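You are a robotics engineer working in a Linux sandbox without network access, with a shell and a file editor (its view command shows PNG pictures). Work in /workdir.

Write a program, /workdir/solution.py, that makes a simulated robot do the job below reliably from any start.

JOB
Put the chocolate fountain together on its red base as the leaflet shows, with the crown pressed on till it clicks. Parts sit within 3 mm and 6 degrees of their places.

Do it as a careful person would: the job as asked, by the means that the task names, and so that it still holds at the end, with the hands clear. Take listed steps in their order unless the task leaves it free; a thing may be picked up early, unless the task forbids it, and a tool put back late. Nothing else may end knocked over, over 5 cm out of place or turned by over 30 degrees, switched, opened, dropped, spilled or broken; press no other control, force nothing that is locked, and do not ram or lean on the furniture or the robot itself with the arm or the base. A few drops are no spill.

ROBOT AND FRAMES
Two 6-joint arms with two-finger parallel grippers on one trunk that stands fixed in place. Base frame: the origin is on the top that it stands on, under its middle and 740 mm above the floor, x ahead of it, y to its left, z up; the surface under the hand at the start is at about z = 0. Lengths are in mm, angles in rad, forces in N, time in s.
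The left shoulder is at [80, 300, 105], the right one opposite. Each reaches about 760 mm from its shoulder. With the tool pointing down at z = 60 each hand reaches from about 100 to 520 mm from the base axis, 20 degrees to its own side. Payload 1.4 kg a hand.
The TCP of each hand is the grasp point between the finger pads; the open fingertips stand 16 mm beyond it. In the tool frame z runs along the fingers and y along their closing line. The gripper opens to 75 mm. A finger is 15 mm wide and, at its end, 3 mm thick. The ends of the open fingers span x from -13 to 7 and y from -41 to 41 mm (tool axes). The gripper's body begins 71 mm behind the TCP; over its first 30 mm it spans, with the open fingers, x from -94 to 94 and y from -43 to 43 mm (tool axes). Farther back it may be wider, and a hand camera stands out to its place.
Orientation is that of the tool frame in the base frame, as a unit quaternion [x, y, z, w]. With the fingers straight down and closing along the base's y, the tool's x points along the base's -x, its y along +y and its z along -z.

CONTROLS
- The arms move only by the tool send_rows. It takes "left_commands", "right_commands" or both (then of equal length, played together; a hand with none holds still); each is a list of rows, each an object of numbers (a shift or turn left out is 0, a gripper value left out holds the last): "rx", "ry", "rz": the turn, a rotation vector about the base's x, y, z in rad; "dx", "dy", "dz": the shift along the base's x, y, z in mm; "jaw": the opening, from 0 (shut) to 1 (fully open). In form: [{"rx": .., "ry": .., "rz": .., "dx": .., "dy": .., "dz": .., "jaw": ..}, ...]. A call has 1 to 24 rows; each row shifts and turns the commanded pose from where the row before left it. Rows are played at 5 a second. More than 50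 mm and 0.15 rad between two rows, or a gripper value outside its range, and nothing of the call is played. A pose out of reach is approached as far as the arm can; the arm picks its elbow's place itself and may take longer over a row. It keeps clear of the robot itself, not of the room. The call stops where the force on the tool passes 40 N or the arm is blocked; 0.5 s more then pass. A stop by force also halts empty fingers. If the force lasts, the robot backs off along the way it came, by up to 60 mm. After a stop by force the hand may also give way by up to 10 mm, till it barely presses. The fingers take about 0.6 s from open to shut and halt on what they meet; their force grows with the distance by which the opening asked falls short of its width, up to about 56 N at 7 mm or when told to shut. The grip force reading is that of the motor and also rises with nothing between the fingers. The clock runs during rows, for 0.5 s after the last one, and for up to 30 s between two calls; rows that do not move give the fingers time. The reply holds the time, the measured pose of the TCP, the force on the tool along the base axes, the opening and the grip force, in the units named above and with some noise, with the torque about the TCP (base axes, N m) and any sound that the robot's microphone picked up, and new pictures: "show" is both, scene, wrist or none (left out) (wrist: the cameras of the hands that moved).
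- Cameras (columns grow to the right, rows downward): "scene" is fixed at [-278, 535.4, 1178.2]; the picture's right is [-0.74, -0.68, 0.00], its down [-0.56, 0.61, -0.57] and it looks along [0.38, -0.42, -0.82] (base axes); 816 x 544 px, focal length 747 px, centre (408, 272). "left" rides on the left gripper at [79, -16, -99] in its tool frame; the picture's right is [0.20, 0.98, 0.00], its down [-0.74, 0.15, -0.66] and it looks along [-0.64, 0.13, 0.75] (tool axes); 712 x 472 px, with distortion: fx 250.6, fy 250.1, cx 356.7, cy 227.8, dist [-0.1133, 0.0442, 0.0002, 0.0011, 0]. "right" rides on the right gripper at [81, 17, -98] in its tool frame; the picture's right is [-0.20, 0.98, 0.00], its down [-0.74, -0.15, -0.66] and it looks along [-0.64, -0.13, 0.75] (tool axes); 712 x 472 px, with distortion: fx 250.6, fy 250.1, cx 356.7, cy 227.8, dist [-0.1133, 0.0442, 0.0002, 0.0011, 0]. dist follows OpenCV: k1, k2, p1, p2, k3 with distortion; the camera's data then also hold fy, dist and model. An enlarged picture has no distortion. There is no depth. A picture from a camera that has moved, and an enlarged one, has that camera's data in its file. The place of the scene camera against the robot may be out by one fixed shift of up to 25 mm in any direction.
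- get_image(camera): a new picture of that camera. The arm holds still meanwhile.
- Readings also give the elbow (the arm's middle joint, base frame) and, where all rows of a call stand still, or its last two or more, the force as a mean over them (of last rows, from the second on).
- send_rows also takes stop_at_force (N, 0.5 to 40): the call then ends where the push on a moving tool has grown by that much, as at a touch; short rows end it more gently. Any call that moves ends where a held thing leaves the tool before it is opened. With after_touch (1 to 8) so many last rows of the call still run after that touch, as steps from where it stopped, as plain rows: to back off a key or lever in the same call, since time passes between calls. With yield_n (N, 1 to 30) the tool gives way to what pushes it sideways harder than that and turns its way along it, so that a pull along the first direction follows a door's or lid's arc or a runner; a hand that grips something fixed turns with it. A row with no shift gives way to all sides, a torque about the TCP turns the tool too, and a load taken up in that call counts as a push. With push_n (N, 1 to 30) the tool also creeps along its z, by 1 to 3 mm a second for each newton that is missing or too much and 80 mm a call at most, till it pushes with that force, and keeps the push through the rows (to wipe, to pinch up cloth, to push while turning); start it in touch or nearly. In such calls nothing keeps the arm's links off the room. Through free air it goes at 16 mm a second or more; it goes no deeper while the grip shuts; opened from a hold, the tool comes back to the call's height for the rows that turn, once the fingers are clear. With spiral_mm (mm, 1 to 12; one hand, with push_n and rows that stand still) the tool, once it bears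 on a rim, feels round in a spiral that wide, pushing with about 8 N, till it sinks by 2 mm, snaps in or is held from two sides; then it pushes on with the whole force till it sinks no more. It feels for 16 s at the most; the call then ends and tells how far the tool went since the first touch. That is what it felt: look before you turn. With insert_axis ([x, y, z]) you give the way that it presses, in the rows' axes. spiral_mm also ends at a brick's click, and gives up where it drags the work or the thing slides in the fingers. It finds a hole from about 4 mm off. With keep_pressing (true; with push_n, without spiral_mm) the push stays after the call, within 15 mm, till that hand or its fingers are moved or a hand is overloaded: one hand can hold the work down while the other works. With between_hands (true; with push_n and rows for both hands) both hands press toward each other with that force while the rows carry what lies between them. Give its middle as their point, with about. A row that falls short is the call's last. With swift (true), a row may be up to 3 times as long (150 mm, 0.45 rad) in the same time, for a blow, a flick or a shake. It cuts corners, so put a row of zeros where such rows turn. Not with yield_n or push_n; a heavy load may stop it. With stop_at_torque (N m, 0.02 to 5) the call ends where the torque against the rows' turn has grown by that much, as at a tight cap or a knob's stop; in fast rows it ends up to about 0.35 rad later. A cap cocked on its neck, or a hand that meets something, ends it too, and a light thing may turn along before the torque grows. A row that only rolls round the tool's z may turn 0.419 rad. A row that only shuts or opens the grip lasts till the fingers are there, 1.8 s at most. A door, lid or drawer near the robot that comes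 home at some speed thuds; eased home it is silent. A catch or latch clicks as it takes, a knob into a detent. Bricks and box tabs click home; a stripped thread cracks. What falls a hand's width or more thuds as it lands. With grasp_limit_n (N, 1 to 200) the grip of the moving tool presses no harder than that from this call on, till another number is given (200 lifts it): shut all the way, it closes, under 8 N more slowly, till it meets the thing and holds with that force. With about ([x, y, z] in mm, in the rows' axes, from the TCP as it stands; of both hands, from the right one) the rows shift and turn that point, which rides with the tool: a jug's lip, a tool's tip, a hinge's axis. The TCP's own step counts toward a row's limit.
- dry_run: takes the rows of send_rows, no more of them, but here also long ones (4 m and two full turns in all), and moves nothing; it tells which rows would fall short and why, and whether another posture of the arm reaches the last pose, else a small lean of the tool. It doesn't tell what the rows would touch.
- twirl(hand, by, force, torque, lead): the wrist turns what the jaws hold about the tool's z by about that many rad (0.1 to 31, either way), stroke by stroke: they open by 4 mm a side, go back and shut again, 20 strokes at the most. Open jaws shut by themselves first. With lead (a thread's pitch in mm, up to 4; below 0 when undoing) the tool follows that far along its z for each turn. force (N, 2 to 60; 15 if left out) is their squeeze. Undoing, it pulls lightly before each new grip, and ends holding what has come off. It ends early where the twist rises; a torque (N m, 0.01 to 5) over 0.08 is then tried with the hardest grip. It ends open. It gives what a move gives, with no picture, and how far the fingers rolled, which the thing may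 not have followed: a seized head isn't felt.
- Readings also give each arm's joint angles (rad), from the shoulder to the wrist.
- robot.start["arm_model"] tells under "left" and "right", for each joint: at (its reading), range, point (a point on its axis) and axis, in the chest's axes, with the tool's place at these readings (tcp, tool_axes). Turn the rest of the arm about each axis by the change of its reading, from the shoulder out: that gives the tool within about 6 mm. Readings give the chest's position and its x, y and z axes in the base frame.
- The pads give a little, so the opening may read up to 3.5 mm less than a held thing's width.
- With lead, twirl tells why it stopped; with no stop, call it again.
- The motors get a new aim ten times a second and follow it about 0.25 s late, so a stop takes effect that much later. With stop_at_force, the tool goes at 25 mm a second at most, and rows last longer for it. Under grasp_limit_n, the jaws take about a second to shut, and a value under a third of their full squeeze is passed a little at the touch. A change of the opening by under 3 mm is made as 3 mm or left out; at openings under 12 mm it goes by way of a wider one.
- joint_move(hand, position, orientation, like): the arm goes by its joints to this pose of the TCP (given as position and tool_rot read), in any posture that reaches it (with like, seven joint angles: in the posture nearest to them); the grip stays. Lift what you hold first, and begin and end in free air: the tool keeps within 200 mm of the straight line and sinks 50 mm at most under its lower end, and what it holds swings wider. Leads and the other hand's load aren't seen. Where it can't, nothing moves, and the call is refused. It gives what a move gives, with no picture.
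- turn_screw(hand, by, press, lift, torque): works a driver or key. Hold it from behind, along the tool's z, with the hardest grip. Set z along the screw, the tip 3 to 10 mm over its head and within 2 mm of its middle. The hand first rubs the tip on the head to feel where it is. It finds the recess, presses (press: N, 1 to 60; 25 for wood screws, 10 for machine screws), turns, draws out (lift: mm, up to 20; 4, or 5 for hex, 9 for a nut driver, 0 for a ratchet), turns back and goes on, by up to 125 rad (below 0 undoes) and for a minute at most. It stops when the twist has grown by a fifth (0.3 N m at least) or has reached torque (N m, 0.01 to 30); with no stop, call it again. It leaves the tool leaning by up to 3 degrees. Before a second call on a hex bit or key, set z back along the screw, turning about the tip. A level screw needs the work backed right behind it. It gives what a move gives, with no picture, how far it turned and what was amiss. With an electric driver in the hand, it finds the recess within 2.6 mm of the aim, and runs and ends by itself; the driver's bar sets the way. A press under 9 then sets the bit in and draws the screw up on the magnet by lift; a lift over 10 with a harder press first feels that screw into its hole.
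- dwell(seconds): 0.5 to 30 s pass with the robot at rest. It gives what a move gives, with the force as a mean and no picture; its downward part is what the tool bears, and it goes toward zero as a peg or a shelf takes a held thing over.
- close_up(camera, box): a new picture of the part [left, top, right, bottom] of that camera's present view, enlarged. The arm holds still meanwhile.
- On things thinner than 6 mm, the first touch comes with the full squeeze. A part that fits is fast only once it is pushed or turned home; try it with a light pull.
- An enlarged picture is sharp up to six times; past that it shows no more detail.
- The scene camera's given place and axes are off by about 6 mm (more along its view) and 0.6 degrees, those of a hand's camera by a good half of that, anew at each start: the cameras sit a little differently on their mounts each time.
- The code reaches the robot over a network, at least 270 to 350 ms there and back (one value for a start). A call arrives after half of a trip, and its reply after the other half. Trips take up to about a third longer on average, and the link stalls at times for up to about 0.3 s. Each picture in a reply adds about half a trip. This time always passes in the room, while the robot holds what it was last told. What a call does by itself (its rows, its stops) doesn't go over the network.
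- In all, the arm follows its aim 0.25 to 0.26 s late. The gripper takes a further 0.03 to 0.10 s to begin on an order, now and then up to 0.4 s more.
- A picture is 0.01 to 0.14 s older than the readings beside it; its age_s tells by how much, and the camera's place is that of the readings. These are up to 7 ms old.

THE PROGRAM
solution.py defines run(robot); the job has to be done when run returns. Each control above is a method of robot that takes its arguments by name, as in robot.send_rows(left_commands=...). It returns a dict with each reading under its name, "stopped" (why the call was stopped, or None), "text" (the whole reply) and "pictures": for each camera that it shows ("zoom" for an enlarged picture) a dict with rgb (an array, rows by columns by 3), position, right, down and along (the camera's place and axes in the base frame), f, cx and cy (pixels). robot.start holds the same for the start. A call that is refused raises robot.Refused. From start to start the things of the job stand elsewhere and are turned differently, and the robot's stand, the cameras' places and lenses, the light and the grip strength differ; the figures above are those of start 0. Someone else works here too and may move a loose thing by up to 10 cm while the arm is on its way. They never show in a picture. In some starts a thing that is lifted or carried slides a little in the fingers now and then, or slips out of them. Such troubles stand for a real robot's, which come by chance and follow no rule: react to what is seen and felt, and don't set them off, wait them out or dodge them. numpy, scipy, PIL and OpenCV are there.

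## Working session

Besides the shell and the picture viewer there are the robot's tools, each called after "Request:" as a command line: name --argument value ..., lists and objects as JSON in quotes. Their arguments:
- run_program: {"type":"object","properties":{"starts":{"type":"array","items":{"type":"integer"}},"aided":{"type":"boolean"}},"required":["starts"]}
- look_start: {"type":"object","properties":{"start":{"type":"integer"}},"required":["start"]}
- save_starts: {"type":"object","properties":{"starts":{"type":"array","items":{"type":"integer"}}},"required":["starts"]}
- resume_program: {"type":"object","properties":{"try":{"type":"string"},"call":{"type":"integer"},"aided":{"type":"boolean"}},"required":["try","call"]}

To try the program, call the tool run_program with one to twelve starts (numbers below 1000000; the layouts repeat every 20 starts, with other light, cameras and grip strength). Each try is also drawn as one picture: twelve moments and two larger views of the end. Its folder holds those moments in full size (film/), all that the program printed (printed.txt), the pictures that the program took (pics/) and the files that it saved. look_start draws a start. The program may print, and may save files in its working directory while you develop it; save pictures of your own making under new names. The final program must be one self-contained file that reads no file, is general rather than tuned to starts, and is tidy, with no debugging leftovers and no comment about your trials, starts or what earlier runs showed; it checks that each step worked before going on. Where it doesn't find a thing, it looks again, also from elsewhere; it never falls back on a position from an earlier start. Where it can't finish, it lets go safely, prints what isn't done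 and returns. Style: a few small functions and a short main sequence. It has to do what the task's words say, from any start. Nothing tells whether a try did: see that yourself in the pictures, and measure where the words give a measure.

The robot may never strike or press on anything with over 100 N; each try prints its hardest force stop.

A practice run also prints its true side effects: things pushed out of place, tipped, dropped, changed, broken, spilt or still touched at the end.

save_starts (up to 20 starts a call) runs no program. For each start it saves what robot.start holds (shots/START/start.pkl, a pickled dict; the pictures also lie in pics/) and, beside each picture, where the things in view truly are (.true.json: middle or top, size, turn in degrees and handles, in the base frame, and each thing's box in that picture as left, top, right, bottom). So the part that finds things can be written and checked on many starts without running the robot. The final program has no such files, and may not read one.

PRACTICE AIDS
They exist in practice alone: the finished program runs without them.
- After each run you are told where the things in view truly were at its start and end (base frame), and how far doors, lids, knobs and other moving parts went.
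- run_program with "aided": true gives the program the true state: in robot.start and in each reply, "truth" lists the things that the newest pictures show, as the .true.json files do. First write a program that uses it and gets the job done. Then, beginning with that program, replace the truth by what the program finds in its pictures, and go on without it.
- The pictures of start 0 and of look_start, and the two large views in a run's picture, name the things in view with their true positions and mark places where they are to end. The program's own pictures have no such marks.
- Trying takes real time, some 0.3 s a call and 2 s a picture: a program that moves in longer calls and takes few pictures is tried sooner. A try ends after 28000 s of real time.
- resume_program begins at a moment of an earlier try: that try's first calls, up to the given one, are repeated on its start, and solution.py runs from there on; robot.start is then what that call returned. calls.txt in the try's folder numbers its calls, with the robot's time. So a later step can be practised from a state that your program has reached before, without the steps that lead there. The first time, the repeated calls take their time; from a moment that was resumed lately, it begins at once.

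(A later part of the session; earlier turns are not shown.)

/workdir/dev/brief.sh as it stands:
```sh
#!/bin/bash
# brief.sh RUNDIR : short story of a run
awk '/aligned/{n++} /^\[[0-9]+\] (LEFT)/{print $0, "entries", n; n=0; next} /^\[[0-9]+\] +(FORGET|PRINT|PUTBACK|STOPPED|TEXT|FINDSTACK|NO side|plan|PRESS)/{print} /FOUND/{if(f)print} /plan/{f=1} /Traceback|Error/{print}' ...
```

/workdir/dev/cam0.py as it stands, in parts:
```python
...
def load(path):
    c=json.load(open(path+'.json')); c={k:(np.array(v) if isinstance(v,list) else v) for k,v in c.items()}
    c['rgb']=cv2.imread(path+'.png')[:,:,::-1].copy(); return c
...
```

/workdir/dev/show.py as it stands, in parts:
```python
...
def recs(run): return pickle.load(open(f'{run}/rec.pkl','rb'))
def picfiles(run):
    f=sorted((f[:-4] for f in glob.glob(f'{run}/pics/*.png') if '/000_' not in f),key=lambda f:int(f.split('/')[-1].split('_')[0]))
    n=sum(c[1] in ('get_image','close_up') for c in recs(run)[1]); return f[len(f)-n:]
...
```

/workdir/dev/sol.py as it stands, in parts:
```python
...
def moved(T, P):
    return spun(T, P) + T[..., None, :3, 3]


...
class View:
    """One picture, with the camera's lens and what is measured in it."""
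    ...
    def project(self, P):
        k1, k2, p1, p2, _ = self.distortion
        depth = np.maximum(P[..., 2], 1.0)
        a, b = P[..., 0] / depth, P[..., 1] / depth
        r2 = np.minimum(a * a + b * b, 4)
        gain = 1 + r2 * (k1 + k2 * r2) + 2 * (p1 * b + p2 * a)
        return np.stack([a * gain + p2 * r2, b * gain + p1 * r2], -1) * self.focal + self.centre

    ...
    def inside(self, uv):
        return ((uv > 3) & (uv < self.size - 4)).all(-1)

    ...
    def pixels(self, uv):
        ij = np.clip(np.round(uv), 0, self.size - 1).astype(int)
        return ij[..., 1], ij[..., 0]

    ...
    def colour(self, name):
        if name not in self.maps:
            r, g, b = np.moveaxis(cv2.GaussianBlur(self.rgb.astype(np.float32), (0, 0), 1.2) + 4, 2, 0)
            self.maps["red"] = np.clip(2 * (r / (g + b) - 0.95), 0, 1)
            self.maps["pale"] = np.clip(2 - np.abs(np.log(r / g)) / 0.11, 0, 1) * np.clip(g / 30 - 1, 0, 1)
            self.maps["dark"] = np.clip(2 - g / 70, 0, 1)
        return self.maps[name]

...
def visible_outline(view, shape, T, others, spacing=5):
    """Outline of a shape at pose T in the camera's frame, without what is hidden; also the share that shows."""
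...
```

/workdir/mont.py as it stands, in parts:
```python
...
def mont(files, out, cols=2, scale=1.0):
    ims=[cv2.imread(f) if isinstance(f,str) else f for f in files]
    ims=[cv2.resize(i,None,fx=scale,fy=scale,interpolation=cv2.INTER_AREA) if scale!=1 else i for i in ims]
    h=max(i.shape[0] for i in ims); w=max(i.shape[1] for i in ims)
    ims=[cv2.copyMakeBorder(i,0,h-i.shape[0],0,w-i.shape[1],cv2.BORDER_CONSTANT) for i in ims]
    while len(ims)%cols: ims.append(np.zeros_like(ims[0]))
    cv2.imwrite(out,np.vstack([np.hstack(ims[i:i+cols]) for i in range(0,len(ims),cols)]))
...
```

```bash
cd /workdir/dev; grep -E "basin|FOUND" ../runs/023_start605/log.txt | cut -c1-150 | head -70; ls ../runs/023_start605/pics | head -30
```

```text
[13]     fit p3 l basin q0.54 n153 t0.35 s1 sh1.00 ok d [-2.7 -1.6  4.8  1.8 -0.1 -0.1] sd [35.8 33.5 12.1] at [300.8 372.    9.8]
[13]     fit p3 l basin q0.17 n33 t0.42 s1 sh1.00 BAD d [  9.2  -9.  -11.5   0.2   1.5   0.3] sd [38.2 35.  23.9] at [508.3  35.4  -6.5]
[13]     fit p3 l basin q0.16 n31 t0.45 s7 sh1.00 BAD d [  1.2 -80.2  -9.2  -2.3   2.3  -1.4] sd [37.2 35.1 22.3] at [505.4  35.2  -4.2]
[13]     fit p3 l basin q0.15 n29 t0.43 s3 sh1.00 BAD d [  5.7 -43.4  -3.4  -2.2   2.3  -0.2] sd [37.6 34.9 22.5] at [498.1  42.8   1.6]
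[14] FOUND tower [367.3 -14.5   5. ]
[15] FOUND base [286.7 147.5   0. ]
[16]     fit p6 l basin q0.48 n248 t0.30 s3 sh1.00 ok d [ -2.9 -10.4   3.6   0.2  -0.   -0.2] sd [17.9 17.   2.6] at [299.3 361.2   8.6]
[17] FOUND crown [245.6 523.2   5. ]
[20]     fit p8 l basin q0.19 n27 t0.42 s0 sh0.73 BAD d [ 6.2  5.9 -0.8  0.   0.   0.2] sd [13.6 15.2  2.6] at [507.2  23.8   4.2]
[20]     fit p8 l basin q0.13 n17 t0.38 s0 sh0.64 BAD d [ 2.6 -2.5 -0.6  0.   0.  -0. ] sd [14.5 14.6  2.6] at [ 274.1 -154.2    4.4]
[25]     fit p9 r basin q0.11 n20 t1.00 s0 sh0.91 BAD d [-6.3  2.5 -0.1  0.  -0.1  0.1] sd [17.9 18.1  3.3] at [486.2 -22.5   4.9]
[25]     fit p9 r basin q0.12 n19 t0.91 s0 sh0.75 BAD d [-4.3 -0.1  0.6  0.1 -0.1  0.1] sd [17.9 17.8  3.2] at [445.4 -22.6   5.6]
[25]     fit p9 r basin q0.12 n17 t1.00 s1 sh0.77 BAD d [ 2.9  8.8 -2.1 -0.2  0.1  0.1] sd [18.1 18.1  3.4] at [502.8  26.4   2.9]
[25]     fit p9 r basin q0.15 n22 t0.85 s1 sh0.73 BAD d [-14.9  -6.4  -1.2  -0.1   0.1   0.1] sd [18.1 17.9  3.3] at [441.2  25.3   3.8]
[26] FOUND first sleeve [ 372.9 -163.     5. ]
[27] FOUND second sleeve [ 374.5 -236.1    5. ]
[28] FOUND auger [371.5 -87.5   5. ]
[29] FOUND large tier [ 258.5 -202.7    5. ]
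[32]     fit p14 r basin q0.14 n16 t1.00 s0 sh0.59 BAD d [-6.2  6.5  0.3  0.   0.   0. ] sd [13.1 12.8  2.4] at [491.  -40.7   5.3]
[32]     fit p14 r basin q0.10 n13 t1.00 s1 sh0.68 BAD d [ 2.3  1.1  1.6 -0.  -0.  -0. ] sd [13.1 12.9  2.4] at [481.4  33.4   6.6]
[32]     fit p14 r basin q0.11 n19 t0.67 s4 sh1.00 BAD d [23.5 -9.9 -0.4 -0.  -0.  -0.3] sd [13.2 13.   2.5] at [167.8 284.    4.6]
[37]     fit p15 l basin q0.14 n29 t0.38 s0 sh1.00 BAD d [-0.2  2.4  0.5  0.  -0.   0. ] sd [13.  12.7  2.5] at [498.3 108.8   5.5]
[37]     fit p15 l basin q0.16 n30 t0.41 s1 sh1.00 BAD d [ 9.6  6.8 -0.8  0.   0.1  0. ] sd [13.  12.7  2.6] at [511.1  26.3   4.2]
[37]     fit p15 l basin q0.12 n17 t0.33 s0 sh0.74 BAD d [ 0.3  2.6  0.3  0.  -0.   0. ] sd [13.  12.8  2.6] at [467.3 -66.4   5.3]
[40]     fit p16 l basin q0.12 n25 t0.46 s0 sh1.00 BAD d [-3.5  3.9  0.1 -0.  -0.   0. ] sd [12.5 12.7  2.6] at [495.2 108.    5.1]
[40]     fit p16 l basin q0.09 n18 t0.43 s0 sh1.00 BAD d [ 1.6  5.8 -1.1  0.   0.   0.1] sd [12.5 12.8  2.6] at [495.4   4.1   3.9]
[40]     fit p16 l basin q0.12 n26 t0.40 s0 sh1.00 BAD d [ 0.1 -2.  -1.2 -0.   0.  -0. ] sd [12.6 12.7  2.5] at [499.3 260.    3.8]
[40]     fit p16 l basin q0.13 n25 t0.46 s2 sh1.00 BAD d [12.7  0.2  1.5 -0.   0.   0. ] sd [12.5 12.8  2.6] at [511.3  31.1   6.5]
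[43]     fit p17 l basin q0.50 n109 t0.33 s1 sh0.76 ok d [-1.9  0.4  1.4  0.1  0.1  0. ] sd [12.6 12.8  2.6] at [295.8 365.8   6.4]
[43]     fit p17 l basin q0.09 n20 t0.43 s0 sh1.00 BAD d [-1.6 -4.  -0.3  0.  -0.  -0. ] sd [12.7 13.1  2.9] at [495.2 270.1   4.7]
[44]     fit p18 l basin q0.46 n188 t0.26 s2 sh0.79 ok d [0.1 0.3 1.3 0.3 0.  0.1] sd [12.6 12.8  2.6] at [295.6 366.1   6.3]
[49]     fit p19 r basin q0.12 n22 t0.83 s0 sh0.91 BAD d [-1.9 -0.4  0.9 -0.  -0.  -0. ] sd [13.  12.7  2.5] at [492.5 -48.2   5.9]
[49]     fit p19 r basin q0.11 n16 t0.96 s2 sh0.67 BAD d [ 13.1 -12.6  -0.8   0.    0.   -0. ] sd [12.9 12.7  2.4] at [479.7 -21.6   4.2]
[49]     fit p19 r basin q0.10 n18 t0.60 s0 sh1.00 BAD d [-3.1  4.5 -0.1  0.   0.   0. ] sd [13.  12.9  2.7] at [160.2 287.5   4.9]
[50] FOUND middle tier [255.6 -49.2   5. ]
[53]     fit p21 r basin q0.12 n23 t1.00 s0 sh0.94 BAD d [-5.2  4.4  1.   0.  -0.   0.1] sd [12.5 12.7  2.4] at [493.5 -25.4   6. ]
[53]     fit p21 r basin q0.11 n15 t1.00 s0 sh0.74 BAD d [ 7.3 -0.4  0.5  0.  -0.  -0. ] sd [12.5 12.8  2.5] at [506.5  23.3   5.5]
[53]     fit p21 r basin q0.12 n11 t0.88 s0 sh0.48 BAD d [ 0.2 -1.5 -0.4  0.   0.  -0. ] sd [12.6 12.9  2.6] at [495.4  94.4   4.6]
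[53]     fit p21 r basin q0.14 n16 t0.85 s0 sh0.56 BAD d [-2.3  2.4  0.5  0.  -0.   0. ] sd [12.5 12.7  2.4] at [449.7  24.6   5.5]
[56]     fit p22 r basin q0.10 n22 t0.02 s0 sh0.96 BAD d [-2.2 -6.1 -0.5  0.   0.  -0.1] sd [12.7 13.1  2.5] at [ 424.7 -557.8    4.5]
[56]     fit p22 r basin q0.11 n22 t0.01 s0 sh0.91 BAD d [-5.9  4.2 -0.4 -0.   0.   0. ] sd [12.6 13.   2.4] at [ 425.3 -511.4    4.6]
[56]     fit p22 r basin q0.09 n19 t0.09 s0 sh1.00 BAD d [ 0.9  2.2 -0.  -0.   0.   0. ] sd [12.8 13.3  2.6] at [ 455.1 -596.5    5. ]
[56]     fit p22 r basin q0.09 n23 t0.00 s1 sh1.00 BAD d [ 7.1  3.6 -1.6  0.   0.   0.1] sd [12.6 12.7  2.3] at [ 273.7 -513.6    3.4]
[61]     fit p23 l basin q0.10 n18 t0.62 s1 sh0.73 BAD d [ 7.  -4.  -1.6  0.   0.  -0.1] sd [12.5 12.7  2.6] at [312.6 482.2   3.4]
[61]     fit p23 l basin q0.08 n14 t0.65 s1 sh0.92 BAD d [10.   5.3  0.3  0.   0.  -0.1] sd [13.3 13.   2.8] at [130.6 748.7   5.3]
[64]     fit p24 l basin q0.13 n29 t0.39 s0 sh0.98 BAD d [ 1.3 -0.5 -0.1 -0.   0.  -0. ] sd [12.7 12.6  2.4] at [500.2 109.5   4.9]
[64]     fit p24 l basin q0.10 n19 t0.36 s0 sh0.92 BAD d [-0.8 -0.2 -0.3 -0.   0.   0. ] sd [12.6 12.6  2.5] at [498.5   3.1   4.7]
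[67]     fit p25 l basin q0.13 n24 t0.43 s1 sh1.00 BAD d [-0.3  9.3 -0.8  0.   0.   0. ] sd [12.7 12.4  2.5] at [508.   26.9   4.2]
[67]     fit p25 l basin q0.13 n14 t0.41 s1 sh0.59 BAD d [-13.1  -2.2   0.4   0.   -0.    0.1] sd [12.7 12.4  2.6] at [464.2 -62.1   5.4]
[67]     fit p25 l basin q0.09 n17 t0.40 s1 sh1.00 BAD d [ 1.2  3.   2.   0.  -0.  -0. ] sd [12.7 12.4  2.5] at [500.1 110.3   7. ]
[74]     fit p27 l basin q0.09 n18 t0.30 s0 sh0.94 BAD d [ 1.  -0.9 -0.4  0.   0.  -0. ] sd [12.4 12.5  2.6] at [480.9   5.5   4.6]
[74]     fit p27 l basin q0.12 n18 t0.27 s0 sh0.72 BAD d [-1.6 -1.1 -1.1 -0.   0.   0. ] sd [12.4 12.5  2.7] at [450.3 -66.2   3.9]
[74]     fit p27 l basin q0.09 n21 t0.31 s1 sh1.00 BAD d [ 8.5 -1.2 -1.2 -0.   0.  -0.1] sd [12.7 12.4  2.6] at [483.3 276.7   3.8]
[74]     fit p27 l basin q0.10 n21 t0.38 s3 sh1.00 BAD d [18.  -0.3  1.2 -0.  -0.  -0.1] sd [12.4 12.5  2.6] at [512.1  34.8   6.2]
[79]     fit p28 r basin q0.09 n19 t0.06 s0 sh1.00 BAD d [ 1.9  1.   0.5  0.  -0.   0. ] sd [12.9 13.3  3.2] at [ 456.9 -589.3    5.5]
[79]     fit p28 r basin q0.11 n23 t0.00 s2 sh0.83 BAD d [-1.2 -2.3  3.5 -0.  -0.3 -0. ] sd [12.8 12.9  2.7] at [ 297.  -515.2    8.5]
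[79]     fit p28 r basin q0.08 n19 t0.00 s2 sh1.00 BAD d [13.6 10.3 -0.8  0.   0.   0.2] sd [12.8 12.9  2.8] at [ 351.9 -515.3    4.2]
[79]     fit p28 r basin q0.08 n18 t0.09 s0 sh1.00 BAD d [ 6.8 -5.  -0.3 -0.   0.  -0.1] sd [12.7 13.2  3.1] at [ 494.5 -484.2    4.7]
[82]     fit p29 r basin q0.12 n19 t1.00 s1 sh0.77 BAD d [ 0.2  3.8 -1.7 -0.   0.   0. ] sd [12.6 12.6  2.4] at [499.1 -16.1   3.3]
[82]     fit p29 r basin q0.07 n10 t0.95 s0 sh0.64 BAD d [-0.4  0.4  0.4  0.   0.   0. ] sd [12.5 12.6  2.4] at [462.8  32.8   5.4]
[82]     fit p29 r basin q0.11 n12 t0.98 s0 sh0.56 BAD d [-0.3  0.1  0.5  0.   0.   0. ] sd [12.6 12.7  2.5] at [496.9 100.3   5.5]
[85]     fit p30 r basin q0.14 n18 t1.00 s0 sh0.71 BAD d [ 6.7 -2.2 -0.2  0.   0.   0. ] sd [12.6 12.4  2.4] at [497.   23.7   4.8]
[85]     fit p30 r basin q0.09 n16 t0.77 s0 sh0.91 BAD d [ 2.   0.7 -0.7  0.  -0.   0. ] sd [12.6 12.4  2.4] at [499.6 -52.8   4.3]
[89]     fit p31 r basin q0.09 n18 t0.21 s1 sh1.00 BAD d [ 7.2  4.7  0.8  0.  -0.   0. ] sd [12.9 13.5  3. ] at [ 506.6 -523.5    5.8]
[89]     fit p31 r basin q0.08 n17 t0.06 s0 sh1.00 BAD d [ 4.1 -4.2 -0.2 -0.  -0.  -0.1] sd [12.8 13.5  3. ] at [ 411.1 -595.8    4.8]
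[89]     fit p31 r basin q0.08 n21 t0.01 s0 sh1.00 BAD d [-1.5  1.7 -0.4 -0.   0.   0. ] sd [12.6 13.2  2.7] at [ 255.8 -575.     4.6]
[89]     fit p31 r basin q0.08 n16 t0.07 s6 sh0.96 BAD d [ 19.8 -21.1   3.1   0.   -0.1  -0.4] sd [12.8 13.6  3. ] at [ 433.5 -619.6    8.1]
[92]     fit p32 r basin q0.11 n17 t0.91 s1 sh0.74 BAD d [ 0.1 -5.  -1.5 -0.   0.  -0. ] sd [12.4 12.5  2.5] at [468.3  29.9   3.5]
[92]     fit p32 r basin q0.09 n16 t0.94 s1 sh0.77 BAD d [-7.5  6.3  0.3 -0.  -0.   0. ] sd [12.4 12.5  2.5] at [480.3 -15.4   5.3]
[92]     fit p32 r basin q0.11 n13 t1.00 s13 sh0.64 BAD d [ 30.8 -33.7   0.4   0.   -0.   -0.4] sd [12.5 12.8  2.8] at [512.7 181.7   5.4]
000_left.json
000_left.png
000_right.json
000_right.png
000_scene.json
000_scene.png
006_zoom.json
006_zoom.png
010_zoom.json
010_zoom.png
016_left.json
016_left.png
017_zoom.json
017_zoom.png
019_zoom.json
019_zoom.png
020_zoom.json
020_zoom.png
021_zoom.json
021_zoom.png
025_left.json
025_left.png
032_right.json
032_right.png
033_zoom.json
033_zoom.png
035_zoom.json
035_zoom.png
036_zoom.json
036_zoom.png
```

```bash
cd /workdir/dev; for s in 600 603 607; do echo == $s; ./brief.sh ../runs/023_start$s 130 | grep -v plan; done; cat show.py
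```

```text
== 600
[53] STOPPED stopped in row 12 (left hand): the held thing left the tool; the commanded pose is now the measured one
[53] TEXT stopped in row 12 (left hand): the held thing left the tool; the commanded pose is now the measured one
[54] PRINT the basin slipped out of the fingers
[56] FORGET basin [291.9 184.5 119.9]
[56] LEFT basin lost entries 
[60] FOUND basin [306.3 177.2   6.1]
[124] LEFT basin True rel [ 0.3 -0.2 69.1] tilt [ 0.  -0.3] world [291.7 -53.1  69.2] [0.3 0.2] entries 1
[186] LEFT auger True rel [-0.5 -0.1 90.3] tilt [-0.2 -0.1] world [291.7 -54.1  90.5] [ 0.3 -0.2] entries 1
[274] LEFT tower True rel [-0.4 -0.5 74.1] tilt [ 0.3 -0.3] world [291.5 -54.2  74.4] [0.2 0.2] entries 2
[341] LEFT large tier True rel [-0.6  0.6 47. ] tilt [0.  0.1] world [293.7 -55.6 121.2] [ 0.3 -0.1] entries 1
[419] LEFT first sleeve True rel [-0.9  0.3 80.6] tilt [ 0.1 -0.1] world [294.6 -55.1 154.7] [ 0.4 -0.3] entries 1
[481] LEFT middle tier True rel [-0.5  0.2 92.8] tilt [ 0.  -0.1] world [294.2 -54.3 166.9] [ 0.2 -0.3] entries 1
[557] LEFT second sleeve True rel [ -0.8   0.  127.2] tilt [-0.3  0.3] world [294.7 -54.4 201.2] [ 0.7 -0.8] entries 1
[620] LEFT small tier True rel [  0.2  -0.2 139.3] tilt [ 0.2 -0.1] world [294.6 -55.2 213. ] [0.4 0.1] entries 1
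[684] TEXT heard: snap
[686]   PRESS None h 175.0 off [-4.7 -1.2] tilt [0.7 0.1] lag [9.2 0.9 3.8] F [4.5 1.5 5.2]
[690] LEFT crown True rel [  0.3  -1.3 175.9] tilt [ 0.  -0.1] world [293.7 -53.9 249.5] [0.3 0.3] entries 1
[695] PRINT The fountain is put together.
== 603
[32] FORGET middle tier [ 249.1 -249.3    4.8]
[170] LEFT basin True rel [ 0.  -0.3 69.6] tilt [-0.  -0.2] world [280.3 -49.9  69.6] [ 0.3 -0. ] entries 2
[184] FOUND large tier [ 248.2 -403.     5. ]
[249] LEFT auger True rel [ 0.1  0.1 90.4] tilt [-0.1 -0. ] world [280.1 -50.5  90.9] [ 0.3 -0.2] entries 1
[335] LEFT tower True rel [-0.2 -0.1 73.9] tilt [-0.  -0.1] world [280.1 -49.7  74.6] [ 0.2 -0.2] entries 2
[412] LEFT large tier True rel [-0.5  0.7 47. ] tilt [0.1 0. ] world [281.9 -51.2 121.4] [ 0.2 -0.2] entries 1
[494] LEFT first sleeve True rel [-0.4  0.5 81. ] tilt [ 0.2 -0.2] world [283.1 -50.8 155.3] [ 0.2 -0.1] entries 1
[572] LEFT middle tier True rel [-0.1  0.4 93.2] tilt [ 0.1 -0. ] world [282.  -49.7 167.4] [ 0.4 -0.3] entries 1
[653] LEFT second sleeve True rel [ -0.1  -0.4 126.7] tilt [-0.7  0.2] world [281.9 -48.5 200.9] [ 1.1 -0.4] entries 1
[717] LEFT small tier True rel [ -0.4  -0.4 139.3] tilt [0.1 0. ] world [282.7 -48.8 213.3] [ 0.3 -0. ] entries 1
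[787] TEXT heard: snap
[789]   PRESS None h 176.0 off [-7.7 -0.5] tilt [1.3 0.2] lag [ 6.4 -3.5  5.4] F [1.9 0.1 5.1]
[793] LEFT crown True rel [ -0.2   0.1 175.7] tilt [0.1 0. ] world [282.5 -49.2 249.6] [0.3 0.2] entries 1
[798] PRINT The fountain is put together.
== 607
[117] LEFT basin True rel [ 0.4 -0.  69.2] tilt [-0.  -0.1] world [281.8 146.4  69.2] [0.2 0.1] entries 1
[180] LEFT auger True rel [-0.4 -0.3 90.4] tilt [-0.  0.] world [282.9 146.2  90.5] [ 0.2 -0.1] entries 1
[297] LEFT tower True rel [ 0.2 -0.3 73.7] tilt [ 0.1 -0.2] world [281.6 148.2  74. ] [0.2 0.2] entries 2
[324] TEXT right hand out of reach, approached as far as the arm can: row 3 (row 3: the arm can't take that pose from this posture
[335] TEXT right hand out of reach, approached as far as the arm can: row 1 (row 1: the arm can't take that pose from this posture
[411] LEFT large tier True rel [-0.5  0.2 46.6] tilt [-0.1  0.4] world [283.4 148.1 120.9] [0.5 0.7] entries 1
[614] LEFT first sleeve True rel [-0.2  0.5 80.7] tilt [-0.3  0.1] world [283.7 147.9 154.9] [0.3 0.1] entries 6
[688] LEFT middle tier True rel [ 0.5  0.4 92.6] tilt [-0.1  0. ] world [282.6 148.7 166.6] [0.4 0.3] entries 1
[817] LEFT second sleeve True rel [ -0.1   0.3 126.8] tilt [-0.4  0.2] world [284.3 147.1 200.7] [-0.  -0.2] entries 3
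[923] LEFT small tier True rel [ -0.2   0.7 138.8] tilt [0.1 0. ] world [281.2 146.4 212.7] [0.3 0.4] entries 2
[999] TEXT heard: snap
[1001]   PRESS None h 175.3 off [-6.  -0.2] tilt [0.8 0.1] lag [ 8.9 -0.2  4.8] F [2.  0.5 2.7]
[1005] LEFT crown True rel [  0.1   0.2 175.1] tilt [ 0.2 -0.1] world [281.5 146.3 249. ] [0.4 0.4] entries 1
[1011] PRINT The fountain is put together.
from tools import *
import sol as S, cam0
def recs(run): return pickle.load(open(f'{run}/rec.pkl','rb'))
def picfiles(run):
    f=sorted((f[:-4] for f in glob.glob(f'{run}/pics/*.png') if '/000_' not in f),key=lambda f:int(f.split('/')[-1].split('_')[0]))
    n=sum(c[1] in ('get_image','close_up') for c in recs(run)[1]); return f[len(f)-n:]
def show(run,pics,out='/workdir/pics/dbg.png',cols=3,scale=0.85,only=None):
    R,_=recs(run); files=picfiles(run); ims=[]; off=max([r['pic'] for r in R]+[0])-len(files) if False else 0
    for p in pics:
        v=S.View(cam0.load(files[p-1])); im=np.ascontiguousarray(v.rgb[:,:,::-1]).copy()
        for r in R:
            if r['pic']==p and (not only or only in r['name']):
                f=r['fit']; ok=f and f.quality
                overlay(S,v,[(r['shape'],f.pose if ok else r['T0'],r['others'])],1,(255,255,0) if ok and f.good() else (0,0,255),im)
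        cv2.putText(im,str(p),(5,460),0,0.8,(0,255,255),2); ims.append(im)
    mont(ims,out,cols,scale)
if __name__=='__main__':
    a=sys.argv; show(glob.glob('/workdir/runs/'+a[1]+'*')[0],[int(x) for x in a[2].split(',')],cols=int(a[3]) if len(a)>3 else 3,scale=float(a[4]) if len(a)>4 else 0.8)
```

```bash
cd /workdir/dev; python3 - <<'E'
from show import *
run='/workdir/runs/023_start605'; f=picfiles(run); ims=[]
for p in (3,6,18):
    v=S.View(cam0.load(f[p-1])); ims.append(np.ascontiguousarray(v.rgb[:,:,::-1]))
for p in (3,6,18):
    v=S.View(cam0.load(f[p-1])); ims.append(cv2.cvtColor((v.colour('pale')*255).astype(np.uint8),cv2.COLOR_GRAY2BGR))
mont(ims,'/workdir/pics/dbg.png',3,0.7)
v=S.View(cam0.load(f[5])); print(v.rgb[200:260,330:380].mean((0,1)), v.rgb[120:140,330:380].mean((0,1)))
E
grep -E "small tier" ../runs/023_start605/log.txt | grep -v BAD | cut -c1-150 | head; grep FOUND ../runs/023_start605/log.txt
```

```text
[110.56 135.55 152.2 ] [ 94.11 112.86 123.54]
[25]     fit p9 r small tier q0.37 n36 t0.47 s1 sh0.81 ok d [ 0.   2.6 -3.1  0.2 -0.1 -0. ] sd [17.8 17.4  3.3] at [ 258.7 -203.1    1.9]
[29]     fit p13 r small tier q0.44 n184 t0.36 s0 sh0.85 ok d [-0.7 -0.   1.2 -0.  -0.  -0. ] sd [16.  15.7  2.3] at [ 258.  -203.     6.2]
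[40]     fit p16 l small tier q0.36 n27 t0.30 s0 sh1.00 ok d [ 0.5 -1.   0.8  0.   0.  -0. ] sd [13.1 12.6  2.6] at [356.2 526.1   5.8]
[50]     fit p20 r small tier q0.35 n135 t0.50 s0 sh0.92 ok d [-0.8  0.8  1.   0.   0.  -0. ] sd [12.6 12.5  2.3] at [255.3 -49.4   6. ]
[61]     fit p23 l small tier q0.38 n33 t0.22 s0 sh1.00 ok d [-3.5  2.9  0.4  0.   0.   0. ] sd [12.6 12.8  2.6] at [353.8 525.1   5.4]
[61]     fit p23 l small tier q0.38 n33 t0.21 s9 sh1.00 ok d [36.2 -6.3  0.5  0.   0.  -0.3] sd [12.5 12.7  2.6] at [353.7 525.    5.5]
[71]     fit p26 l small tier q0.32 n28 t0.23 s1 sh1.00 ok d [ 1.3 -0.  -2.7  0.   0.1  0. ] sd [12.3 12.9  2.5] at [352.6 525.4   2.3]
[71]     fit p26 l small tier q0.31 n27 t0.23 s13 sh1.00 ok d [ 34.6 -29.   -2.6   0.    0.1  -0.3] sd [12.3 12.7  2.5] at [352.4 525.3   2.4]
[71]     fit p26 l small tier q0.32 n28 t0.23 s8 sh1.00 ok d [-29.7   3.3  -2.8   0.1   0.1   0. ] sd [12.3 12.9  2.5] at [352.7 525.5   2.2]
[97]     fit p33 l small tier q0.32 n27 t0.35 s0 sh1.00 ok d [ 2.6  1.7  0.4 -0.  -0.  -0. ] sd [12.7 12.3  2.3] at [354.9 526.    5.4]
[14] FOUND tower [367.3 -14.5   5. ]
[15] FOUND base [286.7 147.5   0. ]
[17] FOUND crown [245.6 523.2   5. ]
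[26] FOUND first sleeve [ 372.9 -163.     5. ]
[27] FOUND second sleeve [ 374.5 -236.1    5. ]
[28] FOUND auger [371.5 -87.5   5. ]
[29] FOUND large tier [ 258.5 -202.7    5. ]
[50] FOUND middle tier [255.6 -49.2   5. ]
```

View /workdir/pics/dbg.png

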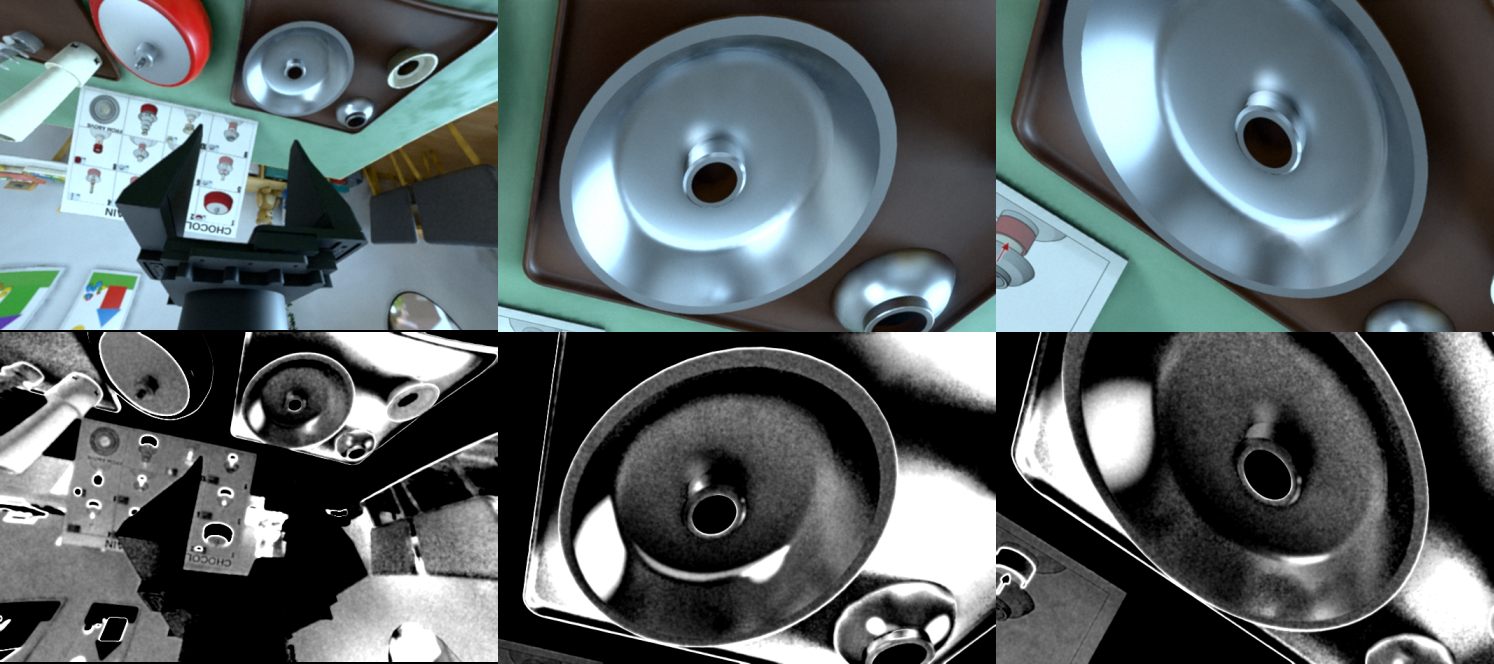

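```bash
cd /workdir/dev; cat cam0.py | head -20; cat > t_cast.py <<'E'
from show import *
out=[]
for run in sorted(glob.glob('/workdir/runs/0[12]*')):
    if not os.path.exists(run+'/rec.pkl') or run.split('/')[-1][:3] not in ('017','018','019','020','023'): continue
    R,_=recs(run); f=picfiles(run); d=dict(run=run,obs=[],wide=[])
    views={}
    for r in R:
        ft=r['fit']
        if r['pic']>45 or not ft or ft.quality<0.33 or ft.support<45 or r['name']=='fingers': continue
        if r['pic'] not in views: views={r['pic']:S.View(cam0.load(f[r['pic']-1]))}
        v=views[r['pic']]; sh=r['shape']
        P=S.visible_outline(v,sh,ft.pose,r['others'],4)[0][0]
        uv=v.project(S.moved(ft.pose,0.7*P+0.3*sh.middle)); uv=uv[v.inside(uv)]
        if len(uv)<10: continue
        c=cv2.GaussianBlur(v.rgb.astype(np.float32),(0,0),1.2)[v.pixels(uv)]+4
        d['obs'].append((r['side'],r['name'],r['pic'],ft.quality,ft.tint,c,(r['cam']@ft.pose)[:3,3]))
    d['wide']=[x for x in f[:45] if 'zoom' not in x]; d['fingers']=[(r['side'],f[r['pic']-1]) for r in R if r['name']=='fingers']
    out.append(d)
pickle.dump(out,open('cast.pkl','wb')); print(len(out))
E
timeout 560 python3 t_cast.py
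```

```text
import numpy as np, cv2, json, pickle
from scipy.spatial.transform import Rotation as Rot
np.set_printoptions(precision=2,suppress=True,linewidth=200)
def load(path):
    c=json.load(open(path+'.json')); c={k:(np.array(v) if isinstance(v,list) else v) for k,v in c.items()}
    c['rgb']=cv2.imread(path+'.png')[:,:,::-1].copy(); return c
def axes(c): return Rot.from_matrix(np.column_stack([c['right'],c['down'],c['along']])).as_matrix()
def proj(c,P,w=np.zeros(3),t=np.zeros(3)):
    q=(P-c['position']-t)@(Rot.from_rotvec(w).as_matrix()@axes(c))
    x=q[...,:2]/q[...,2:]
    if 'dist' in c:
        k1,k2,p1,p2,k3=c['dist']; r2=(x**2).sum(-1,keepdims=True); a,b=x[...,:1],x[...,1:]
        x=x*(1+k1*r2+k2*r2**2)+np.concatenate([2*p1*a*b+p2*(r2+2*a*a),p1*(r2+2*b*b)+2*p2*a*b],-1)
    return x*[c['f'],c.get('fy',c['f'])]+[c['cx'],c['cy']]
def rectify(c,o,ex,ey,xr,yr,s,grid=10,w=np.zeros(3),t=np.zeros(3)):
    X,Y=np.meshgrid(np.arange(xr[0],xr[1],1/s),np.arange(yr[1],yr[0],-1/s))
    uv=proj(c,o+X[...,None]*ex+Y[...,None]*ey,w,t).astype(np.float32)
    im=cv2.remap(c['rgb'][:,:,::-1],uv[...,0],uv[...,1],cv2.INTER_CUBIC)
    g=im.copy()
    for x in range(int(np.ceil(xr[0]/grid))*grid,xr[1],grid):
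60
```

```bash
cd /workdir/dev; cat > t_cast2.py <<'E'
from show import *
D=pickle.load(open('cast.pkl','rb'))
def chroma(c): return np.log(c[:,[0,2]]/c[:,1:2])
def bright(rgb,top=0.12):
    c=cv2.GaussianBlur(rgb.astype(np.float32),(0,0),1.2)[::3,::3].reshape(-1,3)+4
    c=c[c.max(1)<250]; lo=c.min(1); return np.median(chroma(c[lo>np.quantile(lo,1-top)]),0)
def mode(rgb):
    c=cv2.GaussianBlur(rgb.astype(np.float32),(0,0),1.2)[::3,::3].reshape(-1,3)+4
    c=c[(c.max(1)<250)&(c.min(1)>60)]; ch=chroma(c); w=c.min(1)**2; m=np.zeros(2)
    for s in (0.25,0.2,0.15,0.1,0.1):
        k=w*np.exp(-((ch-m)**2).sum(1)/s**2); m=k@ch/k.sum()
    return m
rows=[]
for d in D:
    for side in ('left','right'):
        g=lambda keys:[o for o in d['obs'] if o[0]==side and any(k in o[1] for k in keys)]
        st,wh=g(('basin','tier')),g(('tower','crown','auger'))
        m=lambda os:np.median([np.median(chroma(o[5]),0) for o in os],0) if os else np.full(2,np.nan)
        fi=[cam0.load(p)['rgb'] for s,p in d['fingers'] if s==side][-1]
        wide=[cam0.load(p)['rgb'] for p in d['wide'] if side in p][:1]
        s0=cam0.load(d['run']+'/pics/000_'+side)['rgb']
        rows.append(np.r_[m(st),m(wh),bright(fi),bright(wide[0]),bright(s0),mode(fi),mode(wide[0]),mode(s0)])
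A=np.array(rows); np.save('cast.npy',A)
np.set_printoptions(precision=2)
print('steel',np.nanpercentile(A[:,:2],[0,5,50,95,100],axis=0).T); print('white',np.nanpercentile(A[:,2:4],[0,5,50,95,100],axis=0).T)
for k,n in enumerate(('bright fingers','bright wide','bright start','mode fingers','mode wide','mode start')):
    for j,t in enumerate(('steel','white')):
        e=A[:,2*j:2*j+2]-A[:,4+2*k:6+2*k]; print(n,t,*np.nanpercentile(e,[0,5,50,95,100],axis=0).T)
E
timeout 560 python3 t_cast2.py
```

```text
steel [[-0.18 -0.06 -0.01  0.06  0.09]
 [-0.15 -0.11 -0.03  0.04  0.09]]
white [[-0.15 -0.04  0.02  0.08  0.13]
 [-0.24 -0.21 -0.12 -0.04  0.  ]]
bright fingers steel [-0.05 -0.03 -0.01  0.02  0.05] [-0.05 -0.03  0.    0.04  0.06]
bright fingers white [-0.02 -0.01  0.02  0.04  0.05] [-0.16 -0.13 -0.08 -0.01  0.  ]
bright wide steel [-0.03 -0.02 -0.01  0.02  0.06] [-0.05 -0.03  0.    0.03  0.05]
bright wide white [-0.01 -0.    0.02  0.04  0.05] [-0.16 -0.14 -0.08 -0.02 -0.01]
bright start steel [-0.06 -0.03 -0.01  0.01  0.05] [-0.06 -0.02  0.01  0.04  0.06]
bright start white [-0.01 -0.01  0.02  0.04  0.06] [-0.16 -0.12 -0.07 -0.01  0.  ]
mode fingers steel [-0.05 -0.03 -0.01  0.01  0.03] [-0.03 -0.03  0.    0.03  0.04]
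mode fingers white [-0.01 -0.01  0.01  0.04  0.05] [-0.17 -0.13 -0.09 -0.03 -0.01]
mode wide steel [-0.05 -0.02 -0.01  0.01  0.05] [-0.04 -0.03  0.    0.02  0.03]
mode wide white [-0.01 -0.    0.02  0.04  0.05] [-0.17 -0.14 -0.08 -0.03 -0.02]
mode start steel [-0.06 -0.03 -0.01  0.01  0.05] [-0.03 -0.02  0.01  0.04  0.06]
mode start white [-0.02 -0.01  0.02  0.04  0.06] [-0.17 -0.13 -0.08 -0.01 -0.  ]
```

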